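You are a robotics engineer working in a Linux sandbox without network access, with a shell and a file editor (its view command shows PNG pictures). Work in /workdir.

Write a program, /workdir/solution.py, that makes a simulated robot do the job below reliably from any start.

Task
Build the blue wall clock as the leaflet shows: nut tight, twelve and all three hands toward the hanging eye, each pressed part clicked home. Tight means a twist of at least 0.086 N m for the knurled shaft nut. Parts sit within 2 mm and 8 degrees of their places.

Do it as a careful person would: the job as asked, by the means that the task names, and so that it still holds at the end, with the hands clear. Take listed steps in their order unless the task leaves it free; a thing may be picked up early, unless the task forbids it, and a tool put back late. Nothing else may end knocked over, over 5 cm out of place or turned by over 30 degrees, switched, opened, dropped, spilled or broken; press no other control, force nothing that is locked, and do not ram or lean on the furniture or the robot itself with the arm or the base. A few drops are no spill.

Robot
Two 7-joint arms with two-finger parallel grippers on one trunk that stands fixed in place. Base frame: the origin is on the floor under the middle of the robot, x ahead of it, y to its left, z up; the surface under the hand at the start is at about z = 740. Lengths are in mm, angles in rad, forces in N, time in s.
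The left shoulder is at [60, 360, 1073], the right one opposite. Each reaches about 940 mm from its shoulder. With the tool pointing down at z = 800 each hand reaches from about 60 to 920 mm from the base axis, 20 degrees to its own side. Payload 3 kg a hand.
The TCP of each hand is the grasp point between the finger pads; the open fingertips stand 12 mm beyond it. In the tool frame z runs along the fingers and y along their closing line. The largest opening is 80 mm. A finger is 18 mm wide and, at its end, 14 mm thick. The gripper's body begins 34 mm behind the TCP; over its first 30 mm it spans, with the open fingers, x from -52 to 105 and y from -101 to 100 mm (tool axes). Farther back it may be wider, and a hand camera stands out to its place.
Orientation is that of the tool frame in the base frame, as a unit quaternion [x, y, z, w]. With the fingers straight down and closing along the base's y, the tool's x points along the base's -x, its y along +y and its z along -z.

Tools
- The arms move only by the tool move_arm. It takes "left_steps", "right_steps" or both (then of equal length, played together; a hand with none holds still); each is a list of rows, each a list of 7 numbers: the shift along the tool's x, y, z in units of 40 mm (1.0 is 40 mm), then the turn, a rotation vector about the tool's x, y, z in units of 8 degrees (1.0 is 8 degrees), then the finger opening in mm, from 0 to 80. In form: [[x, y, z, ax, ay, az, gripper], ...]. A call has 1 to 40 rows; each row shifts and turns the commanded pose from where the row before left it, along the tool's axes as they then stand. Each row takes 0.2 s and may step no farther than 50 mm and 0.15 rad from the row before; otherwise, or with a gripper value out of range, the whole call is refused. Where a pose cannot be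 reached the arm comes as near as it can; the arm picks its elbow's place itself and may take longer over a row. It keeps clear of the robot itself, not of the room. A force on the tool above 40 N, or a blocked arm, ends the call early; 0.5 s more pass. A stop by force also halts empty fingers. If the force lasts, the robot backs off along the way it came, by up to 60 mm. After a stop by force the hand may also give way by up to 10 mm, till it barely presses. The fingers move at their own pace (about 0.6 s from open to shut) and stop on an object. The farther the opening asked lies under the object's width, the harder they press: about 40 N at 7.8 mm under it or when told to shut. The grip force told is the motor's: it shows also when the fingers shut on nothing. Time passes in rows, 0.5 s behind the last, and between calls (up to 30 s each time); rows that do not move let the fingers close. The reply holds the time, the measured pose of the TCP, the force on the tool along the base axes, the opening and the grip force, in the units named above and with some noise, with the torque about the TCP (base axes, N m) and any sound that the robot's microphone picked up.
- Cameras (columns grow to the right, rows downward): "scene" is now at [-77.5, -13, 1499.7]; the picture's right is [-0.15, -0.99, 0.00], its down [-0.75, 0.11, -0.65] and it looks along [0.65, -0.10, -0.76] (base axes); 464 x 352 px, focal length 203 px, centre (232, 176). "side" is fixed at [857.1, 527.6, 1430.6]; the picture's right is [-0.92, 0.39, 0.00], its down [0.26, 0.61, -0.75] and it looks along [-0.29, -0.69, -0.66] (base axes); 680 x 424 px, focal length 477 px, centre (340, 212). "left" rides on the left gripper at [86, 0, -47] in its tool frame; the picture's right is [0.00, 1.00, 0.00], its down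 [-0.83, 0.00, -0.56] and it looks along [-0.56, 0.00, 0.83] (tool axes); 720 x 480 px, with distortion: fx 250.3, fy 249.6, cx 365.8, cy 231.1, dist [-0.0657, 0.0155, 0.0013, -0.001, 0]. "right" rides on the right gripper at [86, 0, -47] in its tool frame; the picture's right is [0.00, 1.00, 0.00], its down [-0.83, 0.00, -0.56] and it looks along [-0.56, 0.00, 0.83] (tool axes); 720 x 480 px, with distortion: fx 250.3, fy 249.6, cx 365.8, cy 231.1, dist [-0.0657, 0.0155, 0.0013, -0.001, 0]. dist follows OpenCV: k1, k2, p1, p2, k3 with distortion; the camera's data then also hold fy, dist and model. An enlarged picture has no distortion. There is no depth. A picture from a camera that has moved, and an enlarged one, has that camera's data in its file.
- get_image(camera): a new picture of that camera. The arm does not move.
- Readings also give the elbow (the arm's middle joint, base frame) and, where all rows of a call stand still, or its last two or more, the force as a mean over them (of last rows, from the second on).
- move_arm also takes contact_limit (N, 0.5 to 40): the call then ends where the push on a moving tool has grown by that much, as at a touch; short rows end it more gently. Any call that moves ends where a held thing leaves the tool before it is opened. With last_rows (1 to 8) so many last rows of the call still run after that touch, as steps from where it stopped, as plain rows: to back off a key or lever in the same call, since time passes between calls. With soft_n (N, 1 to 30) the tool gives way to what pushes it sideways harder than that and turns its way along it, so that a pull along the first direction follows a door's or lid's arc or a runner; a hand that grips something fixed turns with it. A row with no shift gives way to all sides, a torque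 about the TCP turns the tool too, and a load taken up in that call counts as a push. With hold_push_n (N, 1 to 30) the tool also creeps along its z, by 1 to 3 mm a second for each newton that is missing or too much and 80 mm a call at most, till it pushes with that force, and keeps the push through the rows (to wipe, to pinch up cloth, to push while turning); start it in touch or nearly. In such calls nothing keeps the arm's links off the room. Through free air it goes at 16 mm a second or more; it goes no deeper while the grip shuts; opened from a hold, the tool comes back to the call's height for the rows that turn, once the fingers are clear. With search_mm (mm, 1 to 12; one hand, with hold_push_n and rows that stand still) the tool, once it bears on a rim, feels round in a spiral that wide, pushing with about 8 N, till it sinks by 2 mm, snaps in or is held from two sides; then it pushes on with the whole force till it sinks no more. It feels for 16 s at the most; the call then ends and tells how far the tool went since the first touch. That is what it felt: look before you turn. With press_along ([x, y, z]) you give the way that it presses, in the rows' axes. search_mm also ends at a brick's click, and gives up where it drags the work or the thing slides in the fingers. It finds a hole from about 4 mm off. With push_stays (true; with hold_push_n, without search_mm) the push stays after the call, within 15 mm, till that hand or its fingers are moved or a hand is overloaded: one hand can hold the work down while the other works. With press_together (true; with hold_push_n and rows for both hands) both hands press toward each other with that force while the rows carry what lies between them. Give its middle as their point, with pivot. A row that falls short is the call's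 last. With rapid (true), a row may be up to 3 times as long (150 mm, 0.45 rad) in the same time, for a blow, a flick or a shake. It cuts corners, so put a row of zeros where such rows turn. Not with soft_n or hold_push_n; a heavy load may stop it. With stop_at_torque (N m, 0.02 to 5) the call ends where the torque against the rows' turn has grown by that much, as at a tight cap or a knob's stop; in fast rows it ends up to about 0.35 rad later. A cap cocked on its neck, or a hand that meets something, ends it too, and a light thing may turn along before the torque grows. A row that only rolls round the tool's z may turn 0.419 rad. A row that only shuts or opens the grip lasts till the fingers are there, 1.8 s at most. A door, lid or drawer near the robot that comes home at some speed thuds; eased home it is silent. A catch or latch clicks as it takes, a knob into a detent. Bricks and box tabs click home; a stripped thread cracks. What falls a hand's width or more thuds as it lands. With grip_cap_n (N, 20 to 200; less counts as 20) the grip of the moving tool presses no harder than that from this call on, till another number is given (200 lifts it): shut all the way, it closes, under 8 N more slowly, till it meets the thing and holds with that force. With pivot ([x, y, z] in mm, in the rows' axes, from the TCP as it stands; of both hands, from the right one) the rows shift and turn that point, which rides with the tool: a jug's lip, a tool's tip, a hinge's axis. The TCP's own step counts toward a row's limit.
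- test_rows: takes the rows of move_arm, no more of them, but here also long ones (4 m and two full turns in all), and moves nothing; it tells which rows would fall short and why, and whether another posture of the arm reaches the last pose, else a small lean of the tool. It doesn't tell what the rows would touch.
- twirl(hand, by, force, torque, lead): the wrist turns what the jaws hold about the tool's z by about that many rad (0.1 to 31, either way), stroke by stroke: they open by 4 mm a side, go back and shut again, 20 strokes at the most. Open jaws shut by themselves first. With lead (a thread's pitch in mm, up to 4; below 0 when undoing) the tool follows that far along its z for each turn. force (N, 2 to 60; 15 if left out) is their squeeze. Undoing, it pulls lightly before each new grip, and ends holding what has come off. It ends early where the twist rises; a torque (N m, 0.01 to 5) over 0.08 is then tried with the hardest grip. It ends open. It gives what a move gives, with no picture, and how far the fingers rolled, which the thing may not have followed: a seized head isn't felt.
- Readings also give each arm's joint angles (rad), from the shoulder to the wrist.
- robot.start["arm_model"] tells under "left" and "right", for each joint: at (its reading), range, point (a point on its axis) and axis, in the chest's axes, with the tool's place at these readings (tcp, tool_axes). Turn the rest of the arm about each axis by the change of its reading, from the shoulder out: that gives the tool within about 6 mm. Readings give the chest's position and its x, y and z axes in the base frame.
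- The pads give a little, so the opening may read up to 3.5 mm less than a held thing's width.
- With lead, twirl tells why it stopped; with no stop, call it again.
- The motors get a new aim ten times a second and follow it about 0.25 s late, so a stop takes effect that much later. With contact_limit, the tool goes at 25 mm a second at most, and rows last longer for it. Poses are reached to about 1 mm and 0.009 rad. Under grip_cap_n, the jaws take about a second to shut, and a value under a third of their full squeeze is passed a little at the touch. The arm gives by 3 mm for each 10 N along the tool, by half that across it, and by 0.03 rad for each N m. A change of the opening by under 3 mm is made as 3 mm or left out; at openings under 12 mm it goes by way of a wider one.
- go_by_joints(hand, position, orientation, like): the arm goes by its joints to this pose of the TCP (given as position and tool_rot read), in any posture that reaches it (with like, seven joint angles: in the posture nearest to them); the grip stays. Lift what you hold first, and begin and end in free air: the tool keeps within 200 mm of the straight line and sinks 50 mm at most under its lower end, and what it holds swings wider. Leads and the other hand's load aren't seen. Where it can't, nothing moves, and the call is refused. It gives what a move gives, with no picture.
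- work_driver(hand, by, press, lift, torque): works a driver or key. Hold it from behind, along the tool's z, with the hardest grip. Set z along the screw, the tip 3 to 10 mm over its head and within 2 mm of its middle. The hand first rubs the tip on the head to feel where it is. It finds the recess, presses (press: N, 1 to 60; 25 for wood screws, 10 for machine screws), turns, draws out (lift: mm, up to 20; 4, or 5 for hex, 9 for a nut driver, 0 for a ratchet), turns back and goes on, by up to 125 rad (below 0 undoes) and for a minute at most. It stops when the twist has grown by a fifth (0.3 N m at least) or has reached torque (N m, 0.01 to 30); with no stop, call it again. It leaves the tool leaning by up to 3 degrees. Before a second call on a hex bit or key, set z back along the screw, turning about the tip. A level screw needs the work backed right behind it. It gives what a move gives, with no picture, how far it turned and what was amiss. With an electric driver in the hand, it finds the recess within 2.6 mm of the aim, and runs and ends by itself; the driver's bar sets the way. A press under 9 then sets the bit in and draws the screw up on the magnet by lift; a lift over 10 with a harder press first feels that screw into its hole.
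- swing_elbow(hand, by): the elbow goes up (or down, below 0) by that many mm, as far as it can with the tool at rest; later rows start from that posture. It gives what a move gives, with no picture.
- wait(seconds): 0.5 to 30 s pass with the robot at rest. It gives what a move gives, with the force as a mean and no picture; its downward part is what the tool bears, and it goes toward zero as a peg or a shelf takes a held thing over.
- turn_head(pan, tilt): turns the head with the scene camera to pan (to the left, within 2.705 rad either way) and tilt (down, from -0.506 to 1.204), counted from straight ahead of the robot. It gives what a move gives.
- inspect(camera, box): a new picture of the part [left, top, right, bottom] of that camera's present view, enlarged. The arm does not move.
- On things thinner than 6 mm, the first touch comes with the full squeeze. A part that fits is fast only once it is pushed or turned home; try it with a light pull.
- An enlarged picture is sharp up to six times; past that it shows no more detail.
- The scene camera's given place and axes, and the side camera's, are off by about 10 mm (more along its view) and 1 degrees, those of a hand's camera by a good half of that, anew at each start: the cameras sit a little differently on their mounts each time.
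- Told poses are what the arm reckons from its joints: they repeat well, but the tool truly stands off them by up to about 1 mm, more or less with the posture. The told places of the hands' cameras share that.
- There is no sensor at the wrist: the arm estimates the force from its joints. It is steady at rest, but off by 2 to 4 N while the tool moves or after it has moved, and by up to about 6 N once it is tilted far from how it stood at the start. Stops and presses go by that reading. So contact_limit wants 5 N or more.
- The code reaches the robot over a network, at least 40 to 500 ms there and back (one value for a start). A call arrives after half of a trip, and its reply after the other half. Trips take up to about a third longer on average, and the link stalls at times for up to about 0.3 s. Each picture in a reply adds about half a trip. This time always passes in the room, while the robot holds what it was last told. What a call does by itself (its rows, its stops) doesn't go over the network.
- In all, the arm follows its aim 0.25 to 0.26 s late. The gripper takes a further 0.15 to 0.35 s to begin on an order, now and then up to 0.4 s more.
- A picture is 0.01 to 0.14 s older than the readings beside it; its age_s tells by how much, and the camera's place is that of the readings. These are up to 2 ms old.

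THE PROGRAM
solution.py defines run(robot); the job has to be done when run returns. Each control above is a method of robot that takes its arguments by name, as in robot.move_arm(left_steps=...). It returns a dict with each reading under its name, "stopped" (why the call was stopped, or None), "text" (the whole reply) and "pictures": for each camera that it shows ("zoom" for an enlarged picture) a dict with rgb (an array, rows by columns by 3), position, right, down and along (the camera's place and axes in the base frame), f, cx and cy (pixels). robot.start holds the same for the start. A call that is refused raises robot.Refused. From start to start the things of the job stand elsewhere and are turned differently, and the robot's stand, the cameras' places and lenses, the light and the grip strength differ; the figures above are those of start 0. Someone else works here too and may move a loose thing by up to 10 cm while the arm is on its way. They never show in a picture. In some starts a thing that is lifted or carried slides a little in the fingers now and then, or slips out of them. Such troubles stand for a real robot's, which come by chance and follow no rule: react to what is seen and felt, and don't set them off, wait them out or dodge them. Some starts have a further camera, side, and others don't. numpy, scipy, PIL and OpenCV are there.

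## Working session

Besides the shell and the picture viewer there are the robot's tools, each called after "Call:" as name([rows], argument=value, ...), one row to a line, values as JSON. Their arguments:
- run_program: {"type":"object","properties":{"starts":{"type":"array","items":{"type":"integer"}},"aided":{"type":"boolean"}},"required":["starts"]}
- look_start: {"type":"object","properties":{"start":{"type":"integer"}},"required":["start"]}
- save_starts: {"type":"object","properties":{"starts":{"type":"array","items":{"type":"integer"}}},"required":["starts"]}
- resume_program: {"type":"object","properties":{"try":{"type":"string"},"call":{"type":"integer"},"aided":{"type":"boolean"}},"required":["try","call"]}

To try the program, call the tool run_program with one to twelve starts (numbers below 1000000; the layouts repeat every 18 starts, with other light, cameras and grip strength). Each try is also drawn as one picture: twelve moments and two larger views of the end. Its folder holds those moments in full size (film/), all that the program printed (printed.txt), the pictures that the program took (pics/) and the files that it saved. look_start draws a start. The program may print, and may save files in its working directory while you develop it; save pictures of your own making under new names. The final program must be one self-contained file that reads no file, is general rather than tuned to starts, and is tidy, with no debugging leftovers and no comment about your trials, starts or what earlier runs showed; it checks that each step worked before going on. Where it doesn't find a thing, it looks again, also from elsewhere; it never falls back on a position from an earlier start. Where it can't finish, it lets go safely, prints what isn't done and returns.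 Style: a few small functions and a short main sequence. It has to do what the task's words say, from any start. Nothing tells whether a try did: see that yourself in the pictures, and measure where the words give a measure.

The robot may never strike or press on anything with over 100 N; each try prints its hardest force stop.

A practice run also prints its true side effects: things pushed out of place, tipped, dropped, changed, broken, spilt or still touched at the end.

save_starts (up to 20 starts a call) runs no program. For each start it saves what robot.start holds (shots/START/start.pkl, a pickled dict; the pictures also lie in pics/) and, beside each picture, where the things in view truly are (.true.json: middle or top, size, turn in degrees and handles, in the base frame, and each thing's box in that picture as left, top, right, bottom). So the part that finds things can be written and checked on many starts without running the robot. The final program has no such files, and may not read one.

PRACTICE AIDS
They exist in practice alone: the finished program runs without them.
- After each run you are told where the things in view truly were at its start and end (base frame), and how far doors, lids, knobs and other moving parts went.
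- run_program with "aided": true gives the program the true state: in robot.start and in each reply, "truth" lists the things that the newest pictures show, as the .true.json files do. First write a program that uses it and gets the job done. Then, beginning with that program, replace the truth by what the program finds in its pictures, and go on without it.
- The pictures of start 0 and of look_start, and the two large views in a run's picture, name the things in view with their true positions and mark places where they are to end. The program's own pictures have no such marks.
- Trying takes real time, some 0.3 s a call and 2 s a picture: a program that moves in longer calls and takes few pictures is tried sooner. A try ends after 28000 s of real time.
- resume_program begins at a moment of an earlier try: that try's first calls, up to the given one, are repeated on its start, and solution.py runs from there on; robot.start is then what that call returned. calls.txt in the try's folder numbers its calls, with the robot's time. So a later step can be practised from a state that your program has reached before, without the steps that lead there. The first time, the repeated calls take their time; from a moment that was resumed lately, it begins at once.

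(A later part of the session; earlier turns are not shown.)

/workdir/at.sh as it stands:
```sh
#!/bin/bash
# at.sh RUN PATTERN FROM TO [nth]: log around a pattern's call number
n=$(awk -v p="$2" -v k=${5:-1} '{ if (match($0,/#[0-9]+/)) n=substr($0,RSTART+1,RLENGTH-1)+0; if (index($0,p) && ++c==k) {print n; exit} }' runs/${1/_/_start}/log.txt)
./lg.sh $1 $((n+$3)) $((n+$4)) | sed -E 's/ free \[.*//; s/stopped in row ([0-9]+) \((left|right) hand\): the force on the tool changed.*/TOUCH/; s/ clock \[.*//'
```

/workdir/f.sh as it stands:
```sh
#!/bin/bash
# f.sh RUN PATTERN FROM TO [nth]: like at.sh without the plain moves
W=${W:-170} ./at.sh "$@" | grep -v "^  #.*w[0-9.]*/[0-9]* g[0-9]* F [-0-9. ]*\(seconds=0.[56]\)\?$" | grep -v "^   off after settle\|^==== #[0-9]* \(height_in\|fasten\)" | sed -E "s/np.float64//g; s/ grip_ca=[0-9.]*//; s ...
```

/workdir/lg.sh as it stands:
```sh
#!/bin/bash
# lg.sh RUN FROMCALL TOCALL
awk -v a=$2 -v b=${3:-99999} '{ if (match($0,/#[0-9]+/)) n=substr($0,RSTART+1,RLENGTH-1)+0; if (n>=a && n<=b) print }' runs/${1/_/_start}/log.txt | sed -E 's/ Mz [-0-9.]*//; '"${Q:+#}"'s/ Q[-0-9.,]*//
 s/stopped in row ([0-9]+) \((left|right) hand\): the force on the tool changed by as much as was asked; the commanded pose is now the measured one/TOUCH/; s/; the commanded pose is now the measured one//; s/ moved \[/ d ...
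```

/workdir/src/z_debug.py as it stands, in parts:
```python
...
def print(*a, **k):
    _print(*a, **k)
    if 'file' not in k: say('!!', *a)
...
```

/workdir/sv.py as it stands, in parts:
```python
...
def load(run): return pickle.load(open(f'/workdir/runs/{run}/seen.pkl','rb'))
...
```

```bash
cd /workdir; for r in 026_start403 026_start404 025_start300; do echo "== $r"; awk '/screw_down nut/{f=1} /build_in stud at 12/{f=0} f' runs/$r/log.txt | grep -E "hold_pu=10|check z|!!" | sed -E 's/^  #[0-9]+ t[0-9.]+ . \[[-0-9.]+ [-0-9.]+ ([0-9.]+)0 .* Mz ([-0-9.]+) .*/\1(\2)/' | tr '\n' ' ' | cut -c1-1500; echo; grep -B1 "screw_down nut" runs/$r/log.txt | grep "check z" | head -3 | tr '\n' ' '; echo; done; cat runs/026_start404/*.txt | grep -i "nut" | grep -v "^see\|^====\|^hand\|^likely\|^!!" | head -20; sed -n '/def nut_edges/,/^def /p' src/c_models.py
```

```text
== 026_start403
782.3(0.06) 782.1(-0.07) 781.9(0.1) 781.7(0.16) 781.6(-0.03) 782.8(-0.01) 782.7(0.07) 782.5(0.01) 782.4(0.04) 782.3(0.09) 782.7(-0.02) 782.5(0.02) 782.5(-0.01) 782.4(0.02) 782.2(-0.06) 782.5(-0.04) 782.4(0.13) 782.4(-0.1) 782.2(0.04) 782.2(-0.03) 782.9(-0.07) 782.8(-0.11) 782.6(0.0) 782.4(0.13) 781.9(0.1) 782.3(0.07) 782.2(0.03) 782.1(0.08) 782.1(0.11) 781.7(0.01) 783.1(-0.11) 783.0(-0.03) 782.6(0.09) 782.5(0.04) 782.2(-0.05) 782.7(0.09) 782.6(0.16) 780.5(0.23)    check z 1.33 

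   check z 6.80 
== 026_start404
781.1(0.19) !! nut: the fingers did not close on it    check z 2.81 781.0(0.01) 781.2(-0.07) 781.2(0.09) 781.2(0.13) 781.2(0.07) 782.2(0.08) 782.2(0.13) 782.2(0.14) 782.1(0.04) 782.3(0.07) 782.6(0.2) 782.3(0.06) 782.3(0.1) 782.6(0.08) 782.4(-0.02) 781.9(0.14) 781.8(0.12) 781.8(0.03) 781.9(0.21) 781.9(0.08) 782.4(0.17) 782.4(0.17) 782.4(0.12) 782.4(0.12) 782.4(0.26) 781.8(0.1) 781.8(0.21) 781.8(0.1) 781.8(0.04) 781.8(0.17) 781.6(0.11) 781.6(0.11) 781.6(0.04) 781.9(0.08) 781.9(0.12) 781.9(-0.04) 781.9(0.17) 781.9(0.33) 781.9(-0.04) 781.9(0.2) 782.3(0.05) 782.3(0.22) 782.3(-0.04) 782.3(0.18) 782.3(0.13) 781.9(-0.02) 782.0(0.13) 782.0(-0.01) 782.0(0.22) 782.0(0.17) 781.9(0.11) 782.1(0.08) 781.8(0.15) 782.0(0.04) 781.9(0.09) 783.1(-0.04) 782.8(0.13) 782.7(-0.06) 782.8(0.18) 782.8(0.07) 781.6(0.12) 781.6(0.1) 781.6(0.13) 781.6(-0.03) 781.5(0.13) 782.0(0.14) 782.0(0.0) 782.0(0.01) 782.0(0.04) 781.7(0.12) !! nut: it does not get tight !! nut: the left arm did not get through    check z 1.47 782.5(0.14) 782.5(0.15) 782.5(0.16) 782.5(0.15) 782.6(0.07) 782.0(0.03) 782.1(0.17) 782.1(0.06) 782.1(-0.03) 782.0(-0.14) 781.7(0.08) 781.7(-0.16) 781.6(0.05) 781.8(-0.01) 781.4(0.2) 781.6(0.28) 781.7(0.1) 781.6(-0.07) 781.6(0.01) 781.6(-0.02) 781.9(0.2) 781.9(-0.07) 781.7(-0.01) 781.8(0.14) 781.8(0.01) 780.8(0.19) 780.7(0.08) 780.7(0.2) 780.7(0.03) 780.7(0.09) 782.0(0.26) 782.1(0.04) 782.0(0.01) 781.9(-0.15) 782.0(0.23) 782.3(0.28) 782.3(0.22) 782.5(-0.1) 782.3(0.14) 782.4(0.31) 781.8(0.15) 781.9

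   check z 2.10    check z 2.81    check z 1.47 
== 025_start300
781.6(-0.06) 781.3(0.01) 781.1(0.17) 780.9(0.01) 780.6(0.05) 782.1(0.0) 781.9(0.16) 781.7(0.06) 781.5(0.21) 781.1(-0.06) 781.1(0.11) 781.0(0.04) 781.0(0.0) 780.8(0.13) 780.6(0.03) 782.0(0.0) 781.8(-0.05) 781.6(0.03) 781.4(0.04) 781.1(0.09) 781.5(0.1) 781.3(0.07) 781.0(-0.11) 780.8(0.06) 780.4(0.03) 781.1(-0.07) 780.8(0.02) 780.5(0.1) 780.4(-0.01) 780.1(0.12) 782.3(-0.02) 781.8(0.08) 781.6(0.09) 781.3(0.11) 781.1(-0.03) 782.2(0.08) 781.9(0.29) 780.0(0.26)    check z 1.29 

   check z 5.85 
TRIAL nut 0.69
   truth [('knurled shaft nut', [559.0, 204.0, 743.0], -114.0, 180)]
   truth [('knurled shaft nut', [559.0, 204.0, 743.0], -114.0, 180)]
   truth [('knurled shaft nut', [685.0, 127.0, 769.0], 20.0, 180)]
   truth [('knurled shaft nut', [695.0, 124.0, 769.0], 140.0, 180)]
   truth [('knurled shaft nut', [701.0, 122.0, 769.0], -99.0, 180)]
   truth [('knurled shaft nut', [701.0, 122.0, 769.0], -99.0, 180)]
   truth [('knurled shaft nut', [710.0, 119.0, 769.0], 20.0, 180)]
   truth [('knurled shaft nut', [717.0, 117.0, 769.0], 141.0, 180)]
   truth [('knurled shaft nut', [717.0, 117.0, 769.0], 141.0, 180)]
nut: injected
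nut: the fingers did not close on it
nut: it does not get tight
nut: the left arm did not get through
nut: it does not get tight
nut: it does not get tight
nut: it is not where it was
nut: it does not get tight
nut: it does not get tight
nut: it is not where it was
def nut_edges(eye):
    if eye[2] < 0.45 * norm(eye[:2]):
        return turned_edges(eye, (8.6, 8.6), (0, 5.5))
    return np.vstack([circle(8.6, 5.5, ANY, 16, middle=bearing(eye) + 180, span=150), circle(4.3, 5.5, ANY, 20)])


def dial_edges(eye):
```

```bash
cd /workdir; ls runs/026_start404 runs/026_start404/film | head -40; python3 sh.py 400 4 026_404:257,288,290,299,314,321,268,265; python3 - <<'E'
import json,glob
f=sorted(glob.glob('/workdir/shots/*/pics/*side*.true.json') or glob.glob('/workdir/shots/*/*.true.json') or glob.glob('/workdir/shots/*/pics/*.true.json'))[0]
for t in json.load(open(f)) if isinstance(json.load(open(f)),list) else json.load(open(f)).get('things'):
    if 'nut' in t['name']: print(t)
E
```

```text
runs/026_start404:
calls.txt
film
film.png
log.txt
pics
printed.txt
seen.pkl
solution.py
states.pkl

runs/026_start404/film:
00_0s.png
01_48s.png
02_130s.png
03_215s.png
04_420s.png
05_649s.png
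06_900s.png
07_1112s.png
08_1524s.png
09_1875s.png
10_2434s.png
11_2677s.png
{'name': 'knurled shaft nut', 'centre': [561.0, 61.0, 762.0], 'size': [17.0, 17.0, 6.0], 'yaw': -90.0, 'tilt': 0, 'foot_top_z': [759.0, 764.0], 'box': [385, 284, 395, 294]}
```

View /tmp/a.png

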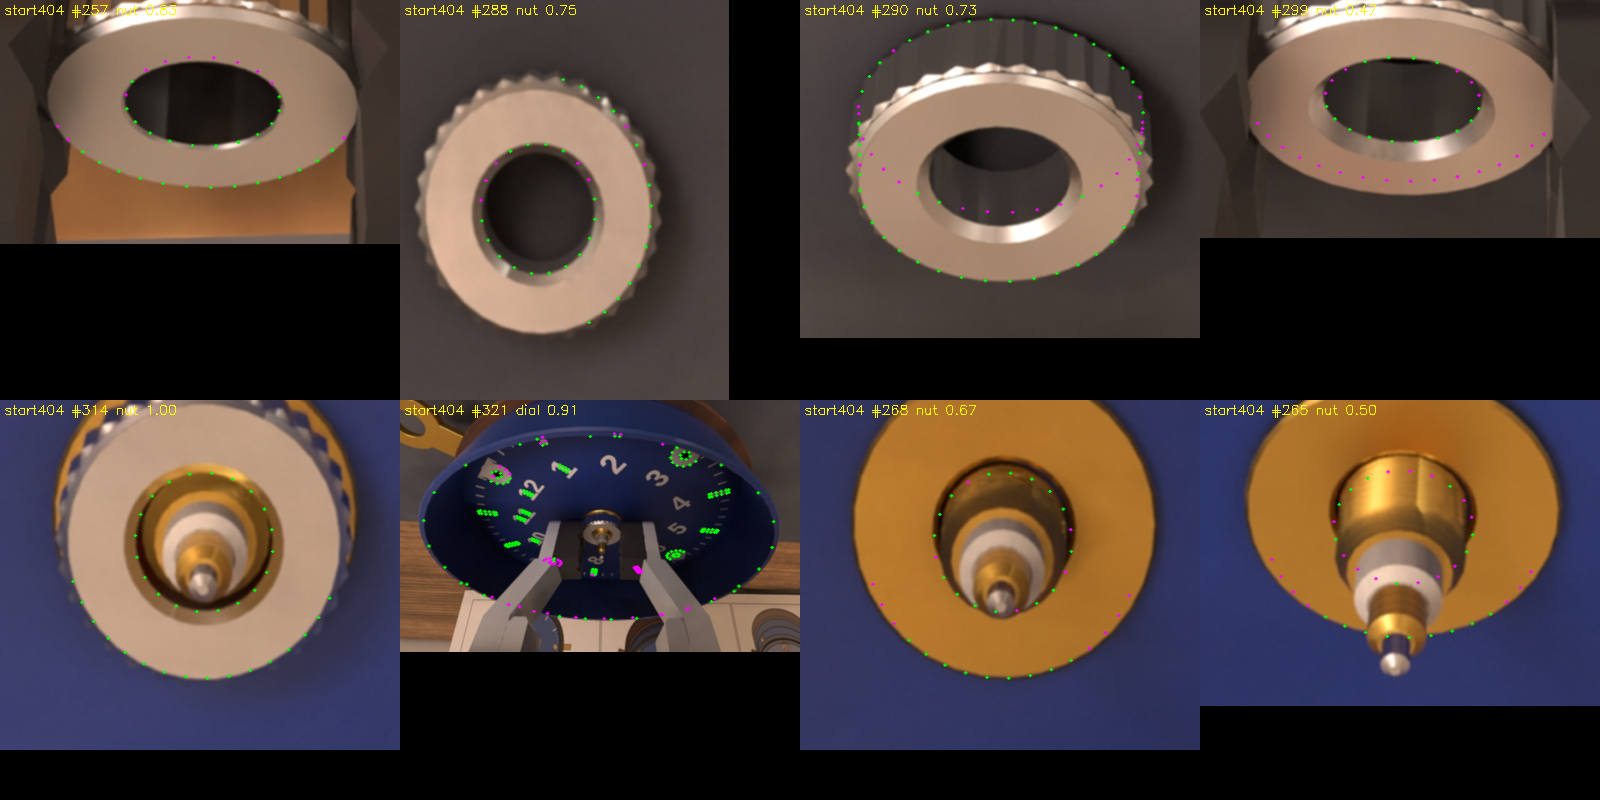

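```bash
cd /workdir; W=150 ./f.sh 026_406 "INJECT drop" -2 150 | grep -v "^likely\|see_clock\|hand#" | cut -c1-170 | head -70
```

```text
   grabbed [590.1 -124.8 764.7 | -135.0] cost 67 left
==== #443 insert stud at 12
INJECT drop at row 4 of 8
!! stud at 12: injected
==== #444 recover stud at 12
   truth [([590.0, -81.0, 761.0], -91.0, 0), ([546.0, -80.0, 761.0], -91.0, 0), ([717.0, 12.0, 771.0], 12.0, 18
see#450 height_in_seat stud at 12 [754.67 62.16 770.63 | -91.1] q0.3 d[0.05 -0.9 -0.13 | 0.0]
see#453 height_in_seat stud at 12 [754.63 62.11 771.37 | -91.2] q0.23 d[0.07 -0.95 0.67 | 0.0]
   check z inf
!! stud at 12: it is not seen in its seat
==== #453 recover stud at 12
see#462 seek stud at 12 [718.65 11.07 765.93 | -0.0] q0.89 d[-3.12 2.19 5.93 | -0.0]
see#464 sight_up stud at 12 [717.77 12.33 768.95 | 2.4] q0.8 d[0.89 1.26 -3.02 | -2.4]
see#466 sight_up stud at 12 [717.71 12.22 769.23 | 2.6] q0.93 d[0.06 -0.11 -0.28 | -0.2]
==== #466 draw_out stud at 12
  #470 l [713.7 19.1 788.6 | -59.9] w0.0/0 g32 F -0.7 -1.2 0.3 contact=6 | TOUCH
see#477 seek stud at 12 [719.08 11.39 765.04 | -0.1] q0.94 d[-2.56 1.12 5.04 | -0.1]
see#479 sight_up stud at 12 [717.87 12.29 768.83 | 3.6] q0.8 d[1.24 0.89 -3.78 | -3.7]
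see#481 sight_up stud at 12 [717.48 12.27 768.87 | 3.8] q0.91 d[0.4 0.01 -0.04 | -0.2]
==== #481 draw_out stud at 12
  #485 l [718.6 23.0 788.5 | -0.2] w0.0/0 g30 F -0.4 -0.9 1.0 contact=6 | TOUCH
see#492 seek stud at 12 [719.21 11.57 766.17 | -0.1] q0.93 d[-2.87 1.32 6.17 | -0.1]
see#494 sight_up stud at 12 [717.73 12.2 769.28 | 3.2] q0.79 d[1.51 0.64 -3.1 | -3.4]
see#496 sight_up stud at 12 [717.88 11.99 769.38 | 3.4] q0.93 d[-0.14 -0.22 -0.1 | -0.1 -0.5 0.4]
   truth [([590.0, -81.0, 761.0], -91.0, 0), ([546.0, -80.0, 761.0], -91.0, 0), ([718.0, 12.0, 771.0], 12.0, 18
==== #497 grab stud at 12
see#499 sight_up stud at 12 [718.21 12.0 769.26 | 2.7] q0.8 d[-0.54 -0.03 0.27 | -0.0]
see#501 sight_up stud at 12 [717.26 11.81 769.29 | 2.7] q0.93 d[0.96 -0.15 -0.03 | -0.0]
  #506 r [717.5 11.7 798.2 | 2.7] w14.3/14 g0 F 0.8 -0.5 2.2 contact=8 | TOUCH
!! stud at 12: the fingers do not get down beside it
==== #506 recover stud at 12
see#515 seek stud at 12 [721.26 11.93 765.66 | 0.1] q0.84 d[-3.06 -0.88 5.66 | 0.1]
see#517 sight_up stud at 12 [717.69 11.84 768.75 | 0.9] q0.81 d[3.56 -0.08 -3.1 | -0.8]
see#519 sight_up stud at 12 [716.78 11.88 769.49 | 1.1 -0.7 -0.2] q0.9 d[0.9 0.06 -0.74 | -0.2 -0.5 0.3]
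==== #519 draw_out stud at 12
  #524 l [712.0 20.7 789.0 | 29.8] w0.0/0 g32 F 0.1 -1.4 0.8 contact=6 | TOUCH
see#531 seek stud at 12 [722.07 11.15 760.64 | 0.0] q0.81 d[0.37 0.33 0.64 | 0.0]
see#533 sight_up stud at 12 [717.86 12.25 769.54 | 4.4] q0.79 d[4.2 1.1 -8.91 | -4.4]
see#535 sight_up stud at 12 [717.66 12.22 769.57 | 4.7] q0.93 d[0.2 -0.01 -0.03 | -0.3]
==== #535 draw_out stud at 12
  #540 l [707.1 15.8 788.8 | -89.7] w0.0/0 g34 F 0.3 0.1 0.7 contact=6 | TOUCH
see#547 seek stud at 12 [723.26 10.43 759.05 | -0.0] q0.8 d[1.3 -0.79 -0.95 | -0.0]
see#548 seek stud at 12 [800.76 61.11 747.09 | 0.2 52.6 1.9] q0.53 d[7.79 4.89 -12.91 | 0.2 52.6 1.9]
see#550 sight_up stud at 12 [718.56 12.03 768.9 | 3.7] q0.79 d[4.67 1.56 -9.88 | -3.7 0.4 -0.6]
see#552 sight_up stud at 12 [717.69 12.34 769.29 | 4.3] q0.93 d[0.85 0.37 -0.38 | -0.7]
   truth [([590.0, -81.0, 761.0], -91.0, 0), ([546.0, -80.0, 761.0], -91.0, 0), ([718.0, 12.0, 771.0], 12.0, 18
==== #553 grab stud at 12
see#555 sight_up stud at 12 [717.65 11.56 767.3 | -57.5] q0.84 d[-0.25 -0.99 1.48 | 0.0]
see#557 sight_up stud at 12 [718.06 12.45 769.28 | -57.5] q0.88 d[0.52 0.82 -1.99 | 0.0]
  #562 r [718.4 12.9 798.3 | -57.2] w14.3/14 g0 F 0.4 1.1 2.1 contact=8 | TOUCH
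!! stud at 12: the fingers do not get down beside it
==== #562 recover stud at 12
see#571 seek stud at 12 [721.75 11.84 765.95 | 0.1] q0.86 d[-3.18 -0.8 5.95 | 0.1]
see#573 sight_up stud at 12 [718.33 12.03 768.5 | 1.8] q0.8 d[3.41 0.2 -2.58 | -1.7]
see#575 sight_up stud at 12 [717.6 12.09 770.02 | 2.1 -0.5 -0.2] q0.91 d[0.72 0.09 -1.52 | -0.3]
==== #575 draw_out stud at 12
  #581 l [725.4 20.2 788.7 | -60.0] w0.0/0 g34 F 0.1 -0.7 1.8 contact=6 | TOUCH
see#588 seek stud at 12 [718.9 12.16 766.13 | -0.1] q0.94 d[-2.57 1.06 6.13 | -0.1]
see#590 sight_up stud at 12 [718.3 12.28 768.82 | 2.7] q0.82 d[0.62 0.12 -2.69 | -2.8]
see#592 sight_up stud at 12 [718.0 12.49 769.08 | 3.3] q0.91 d[0.29 0.23 -0.25 | -0.6 -0.5 0.4]
==== #592 draw_out stud at 12
```

```bash
cd /workdir; for r in 402 403 404 406 407 408 409 410 411 412 413; do echo "== $r"; grep -E "^TRIAL|^!!" runs/026_start$r/log.txt | sed 's/^!! //; s/the fingers/fingers/; s/ hand//' | uniq -c | sed 's/^ *1 //; s/^ *//' | tr '\n' ';' | cut -c1-900; echo; done
```

```text
== 402
TRIAL movement 0.43;movement: injected;TRIAL nut 0.51;nut: injected;nut: it is not seen in its seat;TRIAL stud at 12 0.97;stud at 12: injected;TRIAL stud at 3 0.7;stud at 3: injected;stud at 3: it is not seen in its seat;2 stud at 3: it is not where it was;stud at 3: fingers did not close on it;stud at 6: it is not where it was;7 short: it does not point to twelve;short: fingers did not close on it;3 short: it does not point to twelve;Stopped: the short is not fast in its place. Not done: short hand, long hand, sweep hand, bezel;

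== 403
TRIAL movement 0.44;movement: injected;movement: it is not where it was;TRIAL rubber washer 0.9;rubber washer: injected;TRIAL dial 0.82;dial: injected;TRIAL nut 0.99;nut: injected;The clock is built.;

== 404
TRIAL nut 0.69;nut: injected;nut: fingers did not close on it;nut: it does not get tight;nut: the left arm did not get through;2 nut: it does not get tight;nut: it is not where it was;2 nut: it does not get tight;nut: it is not where it was;nut: it does not get tight;Stopped: the nut is not fast in its place. Not done: nut, stud at 12, stud at 3, stud at 6, stud at 9, short, long hand, sweep hand, bezel;

== 406
movement: it is not where it was;TRIAL stud at 12 0.57;stud at 12: injected;stud at 12: it is not seen in its seat;5 stud at 12: fingers do not get down beside it;stud at 12: the right arm did not get through;stud at 12: the left arm did not get through;2 stud at 12: fingers do not get down beside it;GAVE UP stud at 12 the stud at 12 is not fast in its place;9 stud at 3: it did not go in;2 stud at 3: it has left fingers;Stopped: the stud at 3 is not fast in its place. Not done: stud at 3, stud at 6, stud at 9, short, long hand, sweep hand, bezel;

== 407
TRIAL battery 0.84;battery: injected;TRIAL rubber washer 0.96;rubber washer: injected;sweep: it is not seen in its seat;Stopped: the sweep is not to be seen. Not done: sweep hand, bezel;

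== 408
stud at 6: it has not clicked;TRIAL stud at 9 0.71;stud at 9: injected;stud at 9: it is not seen in its seat;TRIAL short 0.56;short: it has left fingers;short: injected;short: it has left fingers;TRIAL long 0.25;long: injected;TRIAL sweep 0.7;sweep: injected;The clock is built.;

== 409
TRIAL rubber washer 0.97;rubber washer: injected;TRIAL stud at 3 0.43;stud at 3: injected;TRIAL short 0.78;short: injected;short: it is not seen in its seat;2 short: fingers do not get down beside it;6 short: it does not point to twelve;short: it is not where it was;GAVE UP short the short hand is not fast in its place;TRIAL long 0.34;long: injected;9 long: it does not point to twelve;The clock is built.;

== 410
TRIAL stud at 3 0.65;stud at 3: injected;stud at 3: it is not seen in its seat;stud at 3: it has not clicked;TRIAL stud at 6 0.45;stud at 6: injected;TRIAL stud at 9 0.57;stud at 9: injected;2 stud at 9: fingers do not get down beside it;stud at 9: the right arm did not get through;2 stud at 9: fingers do not get down beside it;stud at 9: the right arm did not get through;TRIAL short 0.61;short: injected;The clock is built.;

== 411
battery: it is not where it was;stud at 12: it has not clicked;TRIAL stud at 6 0.3;stud at 6: injected;stud at 6: it has left fingers;TRIAL short 0.51;short: injected;short: it is not seen in its seat;TRIAL long 0.45;long: injected;10 long: it does not point to twelve;GAVE UP long the long hand is not fast in its place;TRIAL sweep 0.82;sweep: injected;sweep: it is not seen in its seat;bezel: it has left fingers;The clock is built.;

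== 412
stud at 12: it has not clicked;TRIAL stud at 6 0.99;stud at 6: injected;TRIAL short 0.67;short: injected;TRIAL sweep 0.27;sweep: injected;TRIAL bezel 0.99;bezel: injected;The clock is built.;

== 413
TRIAL battery 0.98;battery: injected;battery: it is not seen in its seat;9 battery: fingers do not get down beside it;Stopped: the battery is not fast in its place. Not done: battery, rubber washer, dial, brass washer, nut, stud at 12, stud at 3, stud at 6, stud at 9, short, long hand, sweep hand, bezel;
```

```bash
cd /workdir; W=200 ./lg.sh 026_406 466 474 | cut -c1-200;  W=200 ./lg.sh 026_406 481 488 | cut -c1-200; W=200 ./lg.sh 026_406 501 507; python3 sh.py 400 4 026_406:462,464,466,481,501,519,535,557; sed -n '/def stud_edges/,/^def /p' src/c_models.py
```

```text
see#466 sight_up stud at 12 [717.71 12.22 769.23 | 2.6] q0.93 d[0.06 -0.11 -0.28 | -0.2]
==== #466 draw_out stud at 12 clock [704.34 63.09 740.13 | -91.1]
  #467 l [713.7 19.5 814.4 | -59.9] w0.0/0 g31 F 0.5 1.4 0.9
  #468 l [712.9 19.1 798.7 | -59.9] w0.0/0 g31 F 0.1 -0.4 0.2
  #469 l [713.9 19.2 794.2 | -59.9] w0.0/0 g31 F -0.6 0.2 0.5
  #470 l [713.7 19.1 788.6 | -59.9] w0.0/0 g32 F -0.7 -1.2 0.3 contact=6 | stopped in row 5 (left hand): the force on the tool changed by as much as was asked; the commanded pose now lies on the row's
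  #471 l [713.8 19.2 788.6 | -59.9] w0.0/0 g32 F -0.7 -1.2 0.0
  #472 l [713.6 19.7 833.0 | -59.9] w0.0/0 g31 F 0.2 -1.1 -1.0
  #473 l [748.1 61.9 880.3 | -0.2] w79.8/80 g0 F -0.1 -0.4 -0.5
see#474 see_clock dial [704.4 62.79 766.06 | -91.2] q1.0 d[0.3 0.06 0.23 | -0.0]
see#481 sight_up stud at 12 [717.48 12.27 768.87 | 3.8] q0.91 d[0.4 0.01 -0.04 | -0.2]
==== #481 draw_out stud at 12 clock [704.4 62.79 740.36 | -91.2]
  #482 l [718.7 23.8 813.4 | -0.2] w0.0/0 g30 F 1.6 -0.7 0.3
  #483 l [718.4 22.9 798.5 | -0.2] w0.0/0 g30 F 0.5 -1.0 -0.1
  #484 l [718.1 23.1 793.4 | -0.2] w0.0/0 g30 F -1.3 0.0 0.5
  #485 l [718.6 23.0 788.5 | -0.2] w0.0/0 g30 F -0.4 -0.9 1.0 contact=6 | stopped in row 6 (left hand): the force on the tool changed by as much as was asked; the commanded pose now lies on the row's 
  #486 l [718.6 23.0 788.5 | -0.2] w0.0/0 g30 F -0.5 -1.0 0.9
  #487 l [717.4 23.9 833.0 | -0.2] w0.0/0 g30 F -0.3 0.2 0.6
  #488 l [748.3 62.5 879.9 | 0.3 -0.5 -0.1] w80.1/80 g0 F 1.2 1.4 -0.8
see#501 sight_up stud at 12 [717.26 11.81 769.29 | 2.7] q0.93 d[0.96 -0.15 -0.03 | -0.0]
  #502 r [717.6 11.6 798.2 | 2.7] w14.3/14 g0 F -2.7 -0.8 4.8
  #503 r [717.7 11.6 798.1 | 2.7] w14.3/14 g0 F -2.1 -0.7 4.4
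  #504 r [717.7 11.6 798.1 | 2.7] w14.3/14 g1 F -2.1 -1.1 6.4
  #505 r [717.7 11.6 798.1 | 2.7] w14.3/14 g1 F -3.0 -1.6 7.9
  #506 r [717.5 11.7 798.2 | 2.7] w14.3/14 g0 F 0.8 -0.5 2.2 contact=8 | stopped in row 3 (right hand): the force on the tool changed by as much as was asked; the commanded pose now lies on the row's 
!! stud at 12: the fingers do not get down beside it
==== #506 recover stud at 12 clock [704.43 63.06 740.46 | -91.2]
  #507 r [717.7 11.7 798.2 | 2.7] w14.0/14 g0 F 0.8 -0.4 1.6 seconds=0.6
def stud_edges(eye):
    """Its origin lies in the middle of its head."""
    return turned_edges(eye, (0.8, 1.73, 1.73, 5.5, 5.5, 4.3), (-8.05, -7.1, -2.82, -2.8, 1.62, 2.85))


def hand_edges(radius, height, bore, blade, colour):
```

View /tmp/a.png

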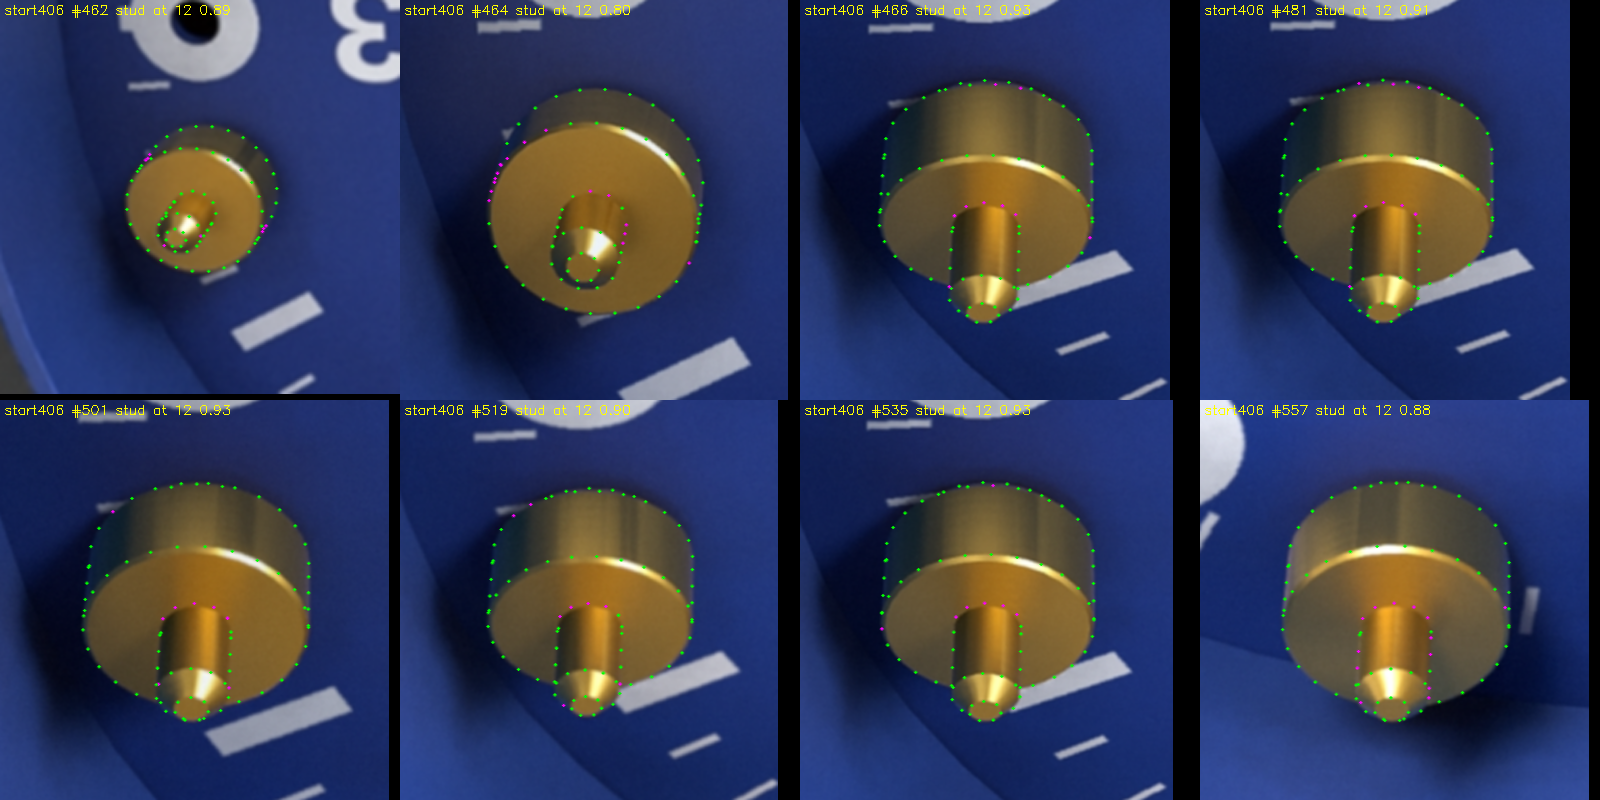

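```bash
cd /workdir; W=210 ./at.sh 026_407 "build_in sweep" 6 110 | grep -v "^  #.*w[0-9.]*/80" | cut -c1-200 | head -90
```

```text
see#621 sight_up dial [710.09 75.65 766.61 | -76.9] q0.74 d[-0.45 -0.31 0.68 | -0.1]
  #622 l [729.6 134.8 800.7 | -16.8] w15.2/14 g0 F 2.0 -1.0 1.1
  #623 l [728.2 135.5 800.5 | -16.8] w15.2/14 g0 F 2.4 -1.5 1.2
  #624 l [728.8 135.5 787.5 | -16.8] w15.2/14 g0 F -0.4 -1.0 0.8 contact=8
  #625 l [728.7 135.5 787.6 | -16.8] w1.2/0 g39 F -0.8 -0.4 0.8 grip_ca=200.0
  #626 l [728.7 135.5 787.6 | -16.8] w1.2/0 g39 F -0.7 -0.4 0.8
   grabbed [710.42 75.28 766.3 | -76.8] cost 43 left
  #627 l [708.6 115.5 787.6 | -16.7] w1.2/0 g39 F 0.0 1.0 1.6 contact=15
  #628 l [708.6 115.4 787.6 | -16.7] w1.2/0 g39 F -0.4 0.4 1.6
  #629 l [708.6 115.4 787.6 | -16.7] w6.4/7 g0 F -0.8 -0.7 1.6
  #630 l [708.5 115.3 822.0 | -16.7] w6.4/7 g0 F -0.5 -0.9 -1.0
  #631 l [420.0 521.6 1079.4 | 0.0] w6.4/7 g0 F 0.0 -1.6 0.7
see#633 see_clock dial [689.21 54.65 766.61 | -76.4] q0.78 d[0.3 -1.33 0.31 | 0.3]
==== #633 grab sweep hand
  #634 r [614.6 -297.2 838.4 | 2.6] w23.6/24 g0 F -0.3 3.4 0.3
see#635 sight_up sweep hand [536.16 -301.5 762.38 | -86.9] q0.97 d[0.3 -1.43 0.37 | 0.0]
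  #636 r [536.1 -301.4 797.4 | 3.0] w23.6/24 g0 F -1.1 2.0 -1.8
see#637 sight_up sweep hand [536.22 -301.28 761.64 | -86.9] q0.91 d[-0.22 0.08 -0.73 | 0.0]
  #638 r [536.1 -301.5 784.5 | 3.0] w23.6/24 g0 F 0.3 1.5 -1.4
  #639 r [535.9 -301.6 785.6 | 3.0] w23.6/24 g0 F 0.3 1.9 -1.4
  #640 r [536.1 -301.4 771.9 | 3.0] w23.6/24 g0 F -0.4 1.4 -0.3 contact=8
  #641 r [536.1 -301.2 772.1 | 3.0] w7.6/0 g39 F -0.3 2.4 -1.4 grip_ca=200.0
  #642 r [536.1 -301.3 772.1 | 3.0] w7.6/0 g39 F -0.2 2.3 -1.3
   grabbed [536.2 -301.33 761.67 | -87.0] cost 74 right
FAKE yaw 9
hand#643 sweep hand [4.55 0.1 -14.32 | -89.6 0.1 1.5] q0.74 was [0.13 -0.08 -10.43 | -80.9]
  #644 r [535.9 -301.4 780.6 | 3.0] w7.6/0 g38 F 0.8 2.8 -2.1
==== #644 insert sweep hand
  #645 r [684.9 54.0 814.7 | 13.1 1.2 -0.2] w7.6/0 g39 F 0.2 1.8 -1.9
see#646 see_clock dial [690.38 55.14 765.27 | -76.4] q0.65 d[-0.2 1.25 -1.34 | 0.0]
hand#647 sweep hand [4.78 0.1 -14.46 | -89.6 -0.1 1.6] q0.74 was [4.55 0.1 -14.32 | -89.6 0.1 1.5]
  #648 r [686.3 54.0 802.6 | 13.2 2.0 0.2] w7.6/0 g39 F 1.3 2.1 -1.1
  #649 r [686.0 53.9 801.1 | 13.2 2.0 0.2] w7.6/0 g39 F 1.4 2.2 -1.2
   off after settle [0.02 -0.13 4.42 | 0.0 0.1 -0.5]
  #650 r [683.0 47.2 785.5 | 12.6 1.9 0.3] w7.6/0 g39 F 0.8 0.6 0.2 hold_pu=8 search_=3 | the right tool went since the first touch: [-3.5, -6.9, -10.0] | stopped in row 5 (right hand): it sank and be
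   off after stay [5.85 -4.58 -11.17 | -0.5]
see#651 see_clock dial [687.39 59.44 764.29 | -91.0] q0.18 d[-4.91 -1.74 -1.06 | -14.6]
  #652 r [683.1 47.3 785.5 | 12.6 1.8 0.3] w7.6/0 g39 F -0.8 -0.4 2.5
  #653 r [683.1 47.4 785.5 | 12.5 1.8 0.3] w7.6/0 g39 F -3.8 -2.2 8.1
  #654 r [683.1 47.4 785.5 | 12.6 1.7 0.5] w7.6/0 g39 F -1.9 -0.1 10.3
  #655 r [683.1 47.4 785.5 | 12.5 1.6 0.5] w7.6/0 g39 F -0.7 -0.2 13.1
  #656 r [683.2 47.4 785.4 | 12.5 1.4 0.5] w7.6/0 g39 F -2.7 -1.4 16.8
  #657 r [683.2 47.5 785.4 | 12.5 1.2 0.5] w7.6/0 g39 F -2.3 -2.1 21.1
  #658 r [683.2 47.5 785.4 | 12.4 1.1 0.6] w7.6/0 g38 F -1.4 -1.9 23.8
  #659 r [683.4 47.9 784.5 | 12.5 1.0 0.6] w7.6/0 g39 F -1.6 -0.8 25.8
  #660 r [683.4 47.9 784.4 | 12.5 0.8 0.7] w7.6/0 g39 F -1.8 -1.5 30.2
  #661 r [683.3 47.9 782.6 | 12.4 0.7 0.7] w8.0/0 g38 F -0.4 -1.7 30.1
  #662 r [683.3 47.8 782.5 | 12.5 0.7 0.8] w7.6/0 g39 F -0.3 -0.2 31.9
  #663 r [683.8 48.0 782.5 | 12.5 0.6 0.8] w7.6/0 g39 F -2.5 -1.4 2.3  | stopped in row 3 (right hand): the force on the tool passed its limit at 43 N (the readings are from after the stop)
   off after press [5.17 -3.28 -14.07 | -0.7 0.6 1.0]
  #664 r [683.8 48.0 782.5 | 12.5 0.6 0.8] w7.6/0 g40 F -2.1 -1.1 2.0
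  #665 r [683.8 48.1 782.5 | 12.5 0.6 0.8] w13.6/14 g0 F 0.3 0.3 -1.8
  #666 r [683.6 47.3 815.8 | 12.5 0.6 0.8] w13.6/14 g0 F -0.1 2.4 -2.6
==== #666 fasten sweep hand
==== #666 height_in_seat sweep hand
see#667 see_clock dial [694.12 53.45 765.29 | -81.9] q0.21 d[2.49 3.4 -0.07 | -5.5]
  #668 r [715.1 54.1 879.6 | 12.5] w13.6/14 g0 F -0.6 2.2 -0.8
see#669 see_clock dial [699.84 51.44 765.79 | -75.5] q0.78 d[5.78 8.49 0.44 | 1.0]
see#670 height_in_seat sweep hand [698.94 50.27 782.45 | -82.4] q0.3 d[0.91 -1.16 -1.25 | -6.9]
  #671 r [719.8 48.0 879.6 | 12.5] w13.6/14 g0 F -0.5 2.7 -1.8
see#672 see_clock dial [699.95 51.41 765.71 | -75.5] q0.78 d[0.06 0.1 -0.09 | -0.0]
see#673 height_in_seat sweep hand [698.91 50.42 784.1 | -82.0] q0.34 d[0.7 -1.26 0.5 | -6.6]
   check z inf
!! sweep hand: it is not seen in its seat
==== #673 recover sweep hand
  #674 r [719.8 48.1 879.8 | 12.5] w13.6/14 g0 F -0.6 2.7 -1.7 seconds=0.6
  #675 r [719.8 48.1 879.8 | 12.5] w13.6/14 g0 F -0.4 2.8 -1.7
  #676 r [719.8 48.1 879.8 | 12.5] w19.6/20 g0 F -0.5 2.8 -1.7
  #677 r [719.6 48.1 915.8 | 12.5] w19.6/20 g0 F -0.8 1.3 -1.3
see#679 see_clock dial [699.89 51.76 765.83 | -75.5] q0.77 d[-0.35 0.03 0.12 | -0.0]
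likely#681 sweep hand r130 [(0.6, 692, 51), (0.37, 735, 58)]
see#682 seek sweep hand [689.88 50.37 760.57 | -80.1 -12.4 2.3] q0.83 d[0.49 -2.5 0.57 | -0.1 -12.4 2.3]
see#684 sight_up sweep hand [684.29 48.1 774.06 | -79.8 3.3 17.3] q0.88 d[4.13 -5.37 13.13 | -0.4 15.7 15.0]
see#686 sight_up sweep hand [690.96 49.24 769.42 | -81.8 0.0 8.3] q0.81 d[0.32 5.08 -6.43 | -0.9 -3.7 -8.9]
==== #686 draw_out sweep hand
  #688 l [684.7 47.7 840.1 | -29.9] w0.0/0 g27 F 1.5 0.4 1.7
  #689 l [684.9 48.1 825.4 | -29.9] w0.0/0 g28 F 1.8 -1.2 0.1
  #690 l [684.0 47.9 821.1 | -29.9] w0.0/0 g27 F -0.2 -2.6 0.6
  #691 l [684.1 47.9 805.3 | -29.9] w0.0/0 g28 F 1.1 1.3 -1.0 contact=6
   tips after lower [-0.29 -16.22 10.77 | 45.6]
  #692 l [683.7 31.6 796.7 | -29.9] w0.0/0 g28 F -0.2 -2.1 2.8 hold_pu=5
  #693 l [683.8 31.5 796.9 | -29.9] w0.0/0 g28 F -0.1 -2.0 2.7
  #694 l [684.4 31.6 841.2 | -29.9] w0.0/0 g28 F 0.6 -0.1 1.6
see#696 see_clock dial [700.35 51.9 766.09 | -75.5] q0.74 d[-0.02 0.48 0.26 | 0.0]
likely#698 sweep hand r130 [(0.33, 692, 47), (0.23, 713, 46), (0.17, 737, 47)]
see#699 seek sweep hand [688.77 46.79 766.63 | -85.0 0.1 6.7] q0.77 d[1.13 -3.53 6.63 | 5.0 0.1 6.7]
see#700 seek sweep hand [724.24 46.45 735.56 | 92.5 -8.9 11.9] q0.3 d[-0.48 -10.94 -24.44 | 2.5 -8.9 11.9]
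see#701 seek sweep hand [739.67 49.57 760.19 | 19.1 -76.7 70.8] q0.41 d[1.65 -2.37 0.19 | -70.9 -76.7 70.8]
see#703 sight_up sweep hand [684.56 48.91 777.09 | -85.9 -2.4 13.2] q0.86 d[-2.49 -2.77 10.85 | -0.6 -2.6 6.5]
see#705 sight_up sweep hand [684.56 48.68 775.96 | -85.6 -20.2 -4.1] q0.41 d[0.18 -0.27 -1.1 | 4.5 -17.2 -17.9]
```

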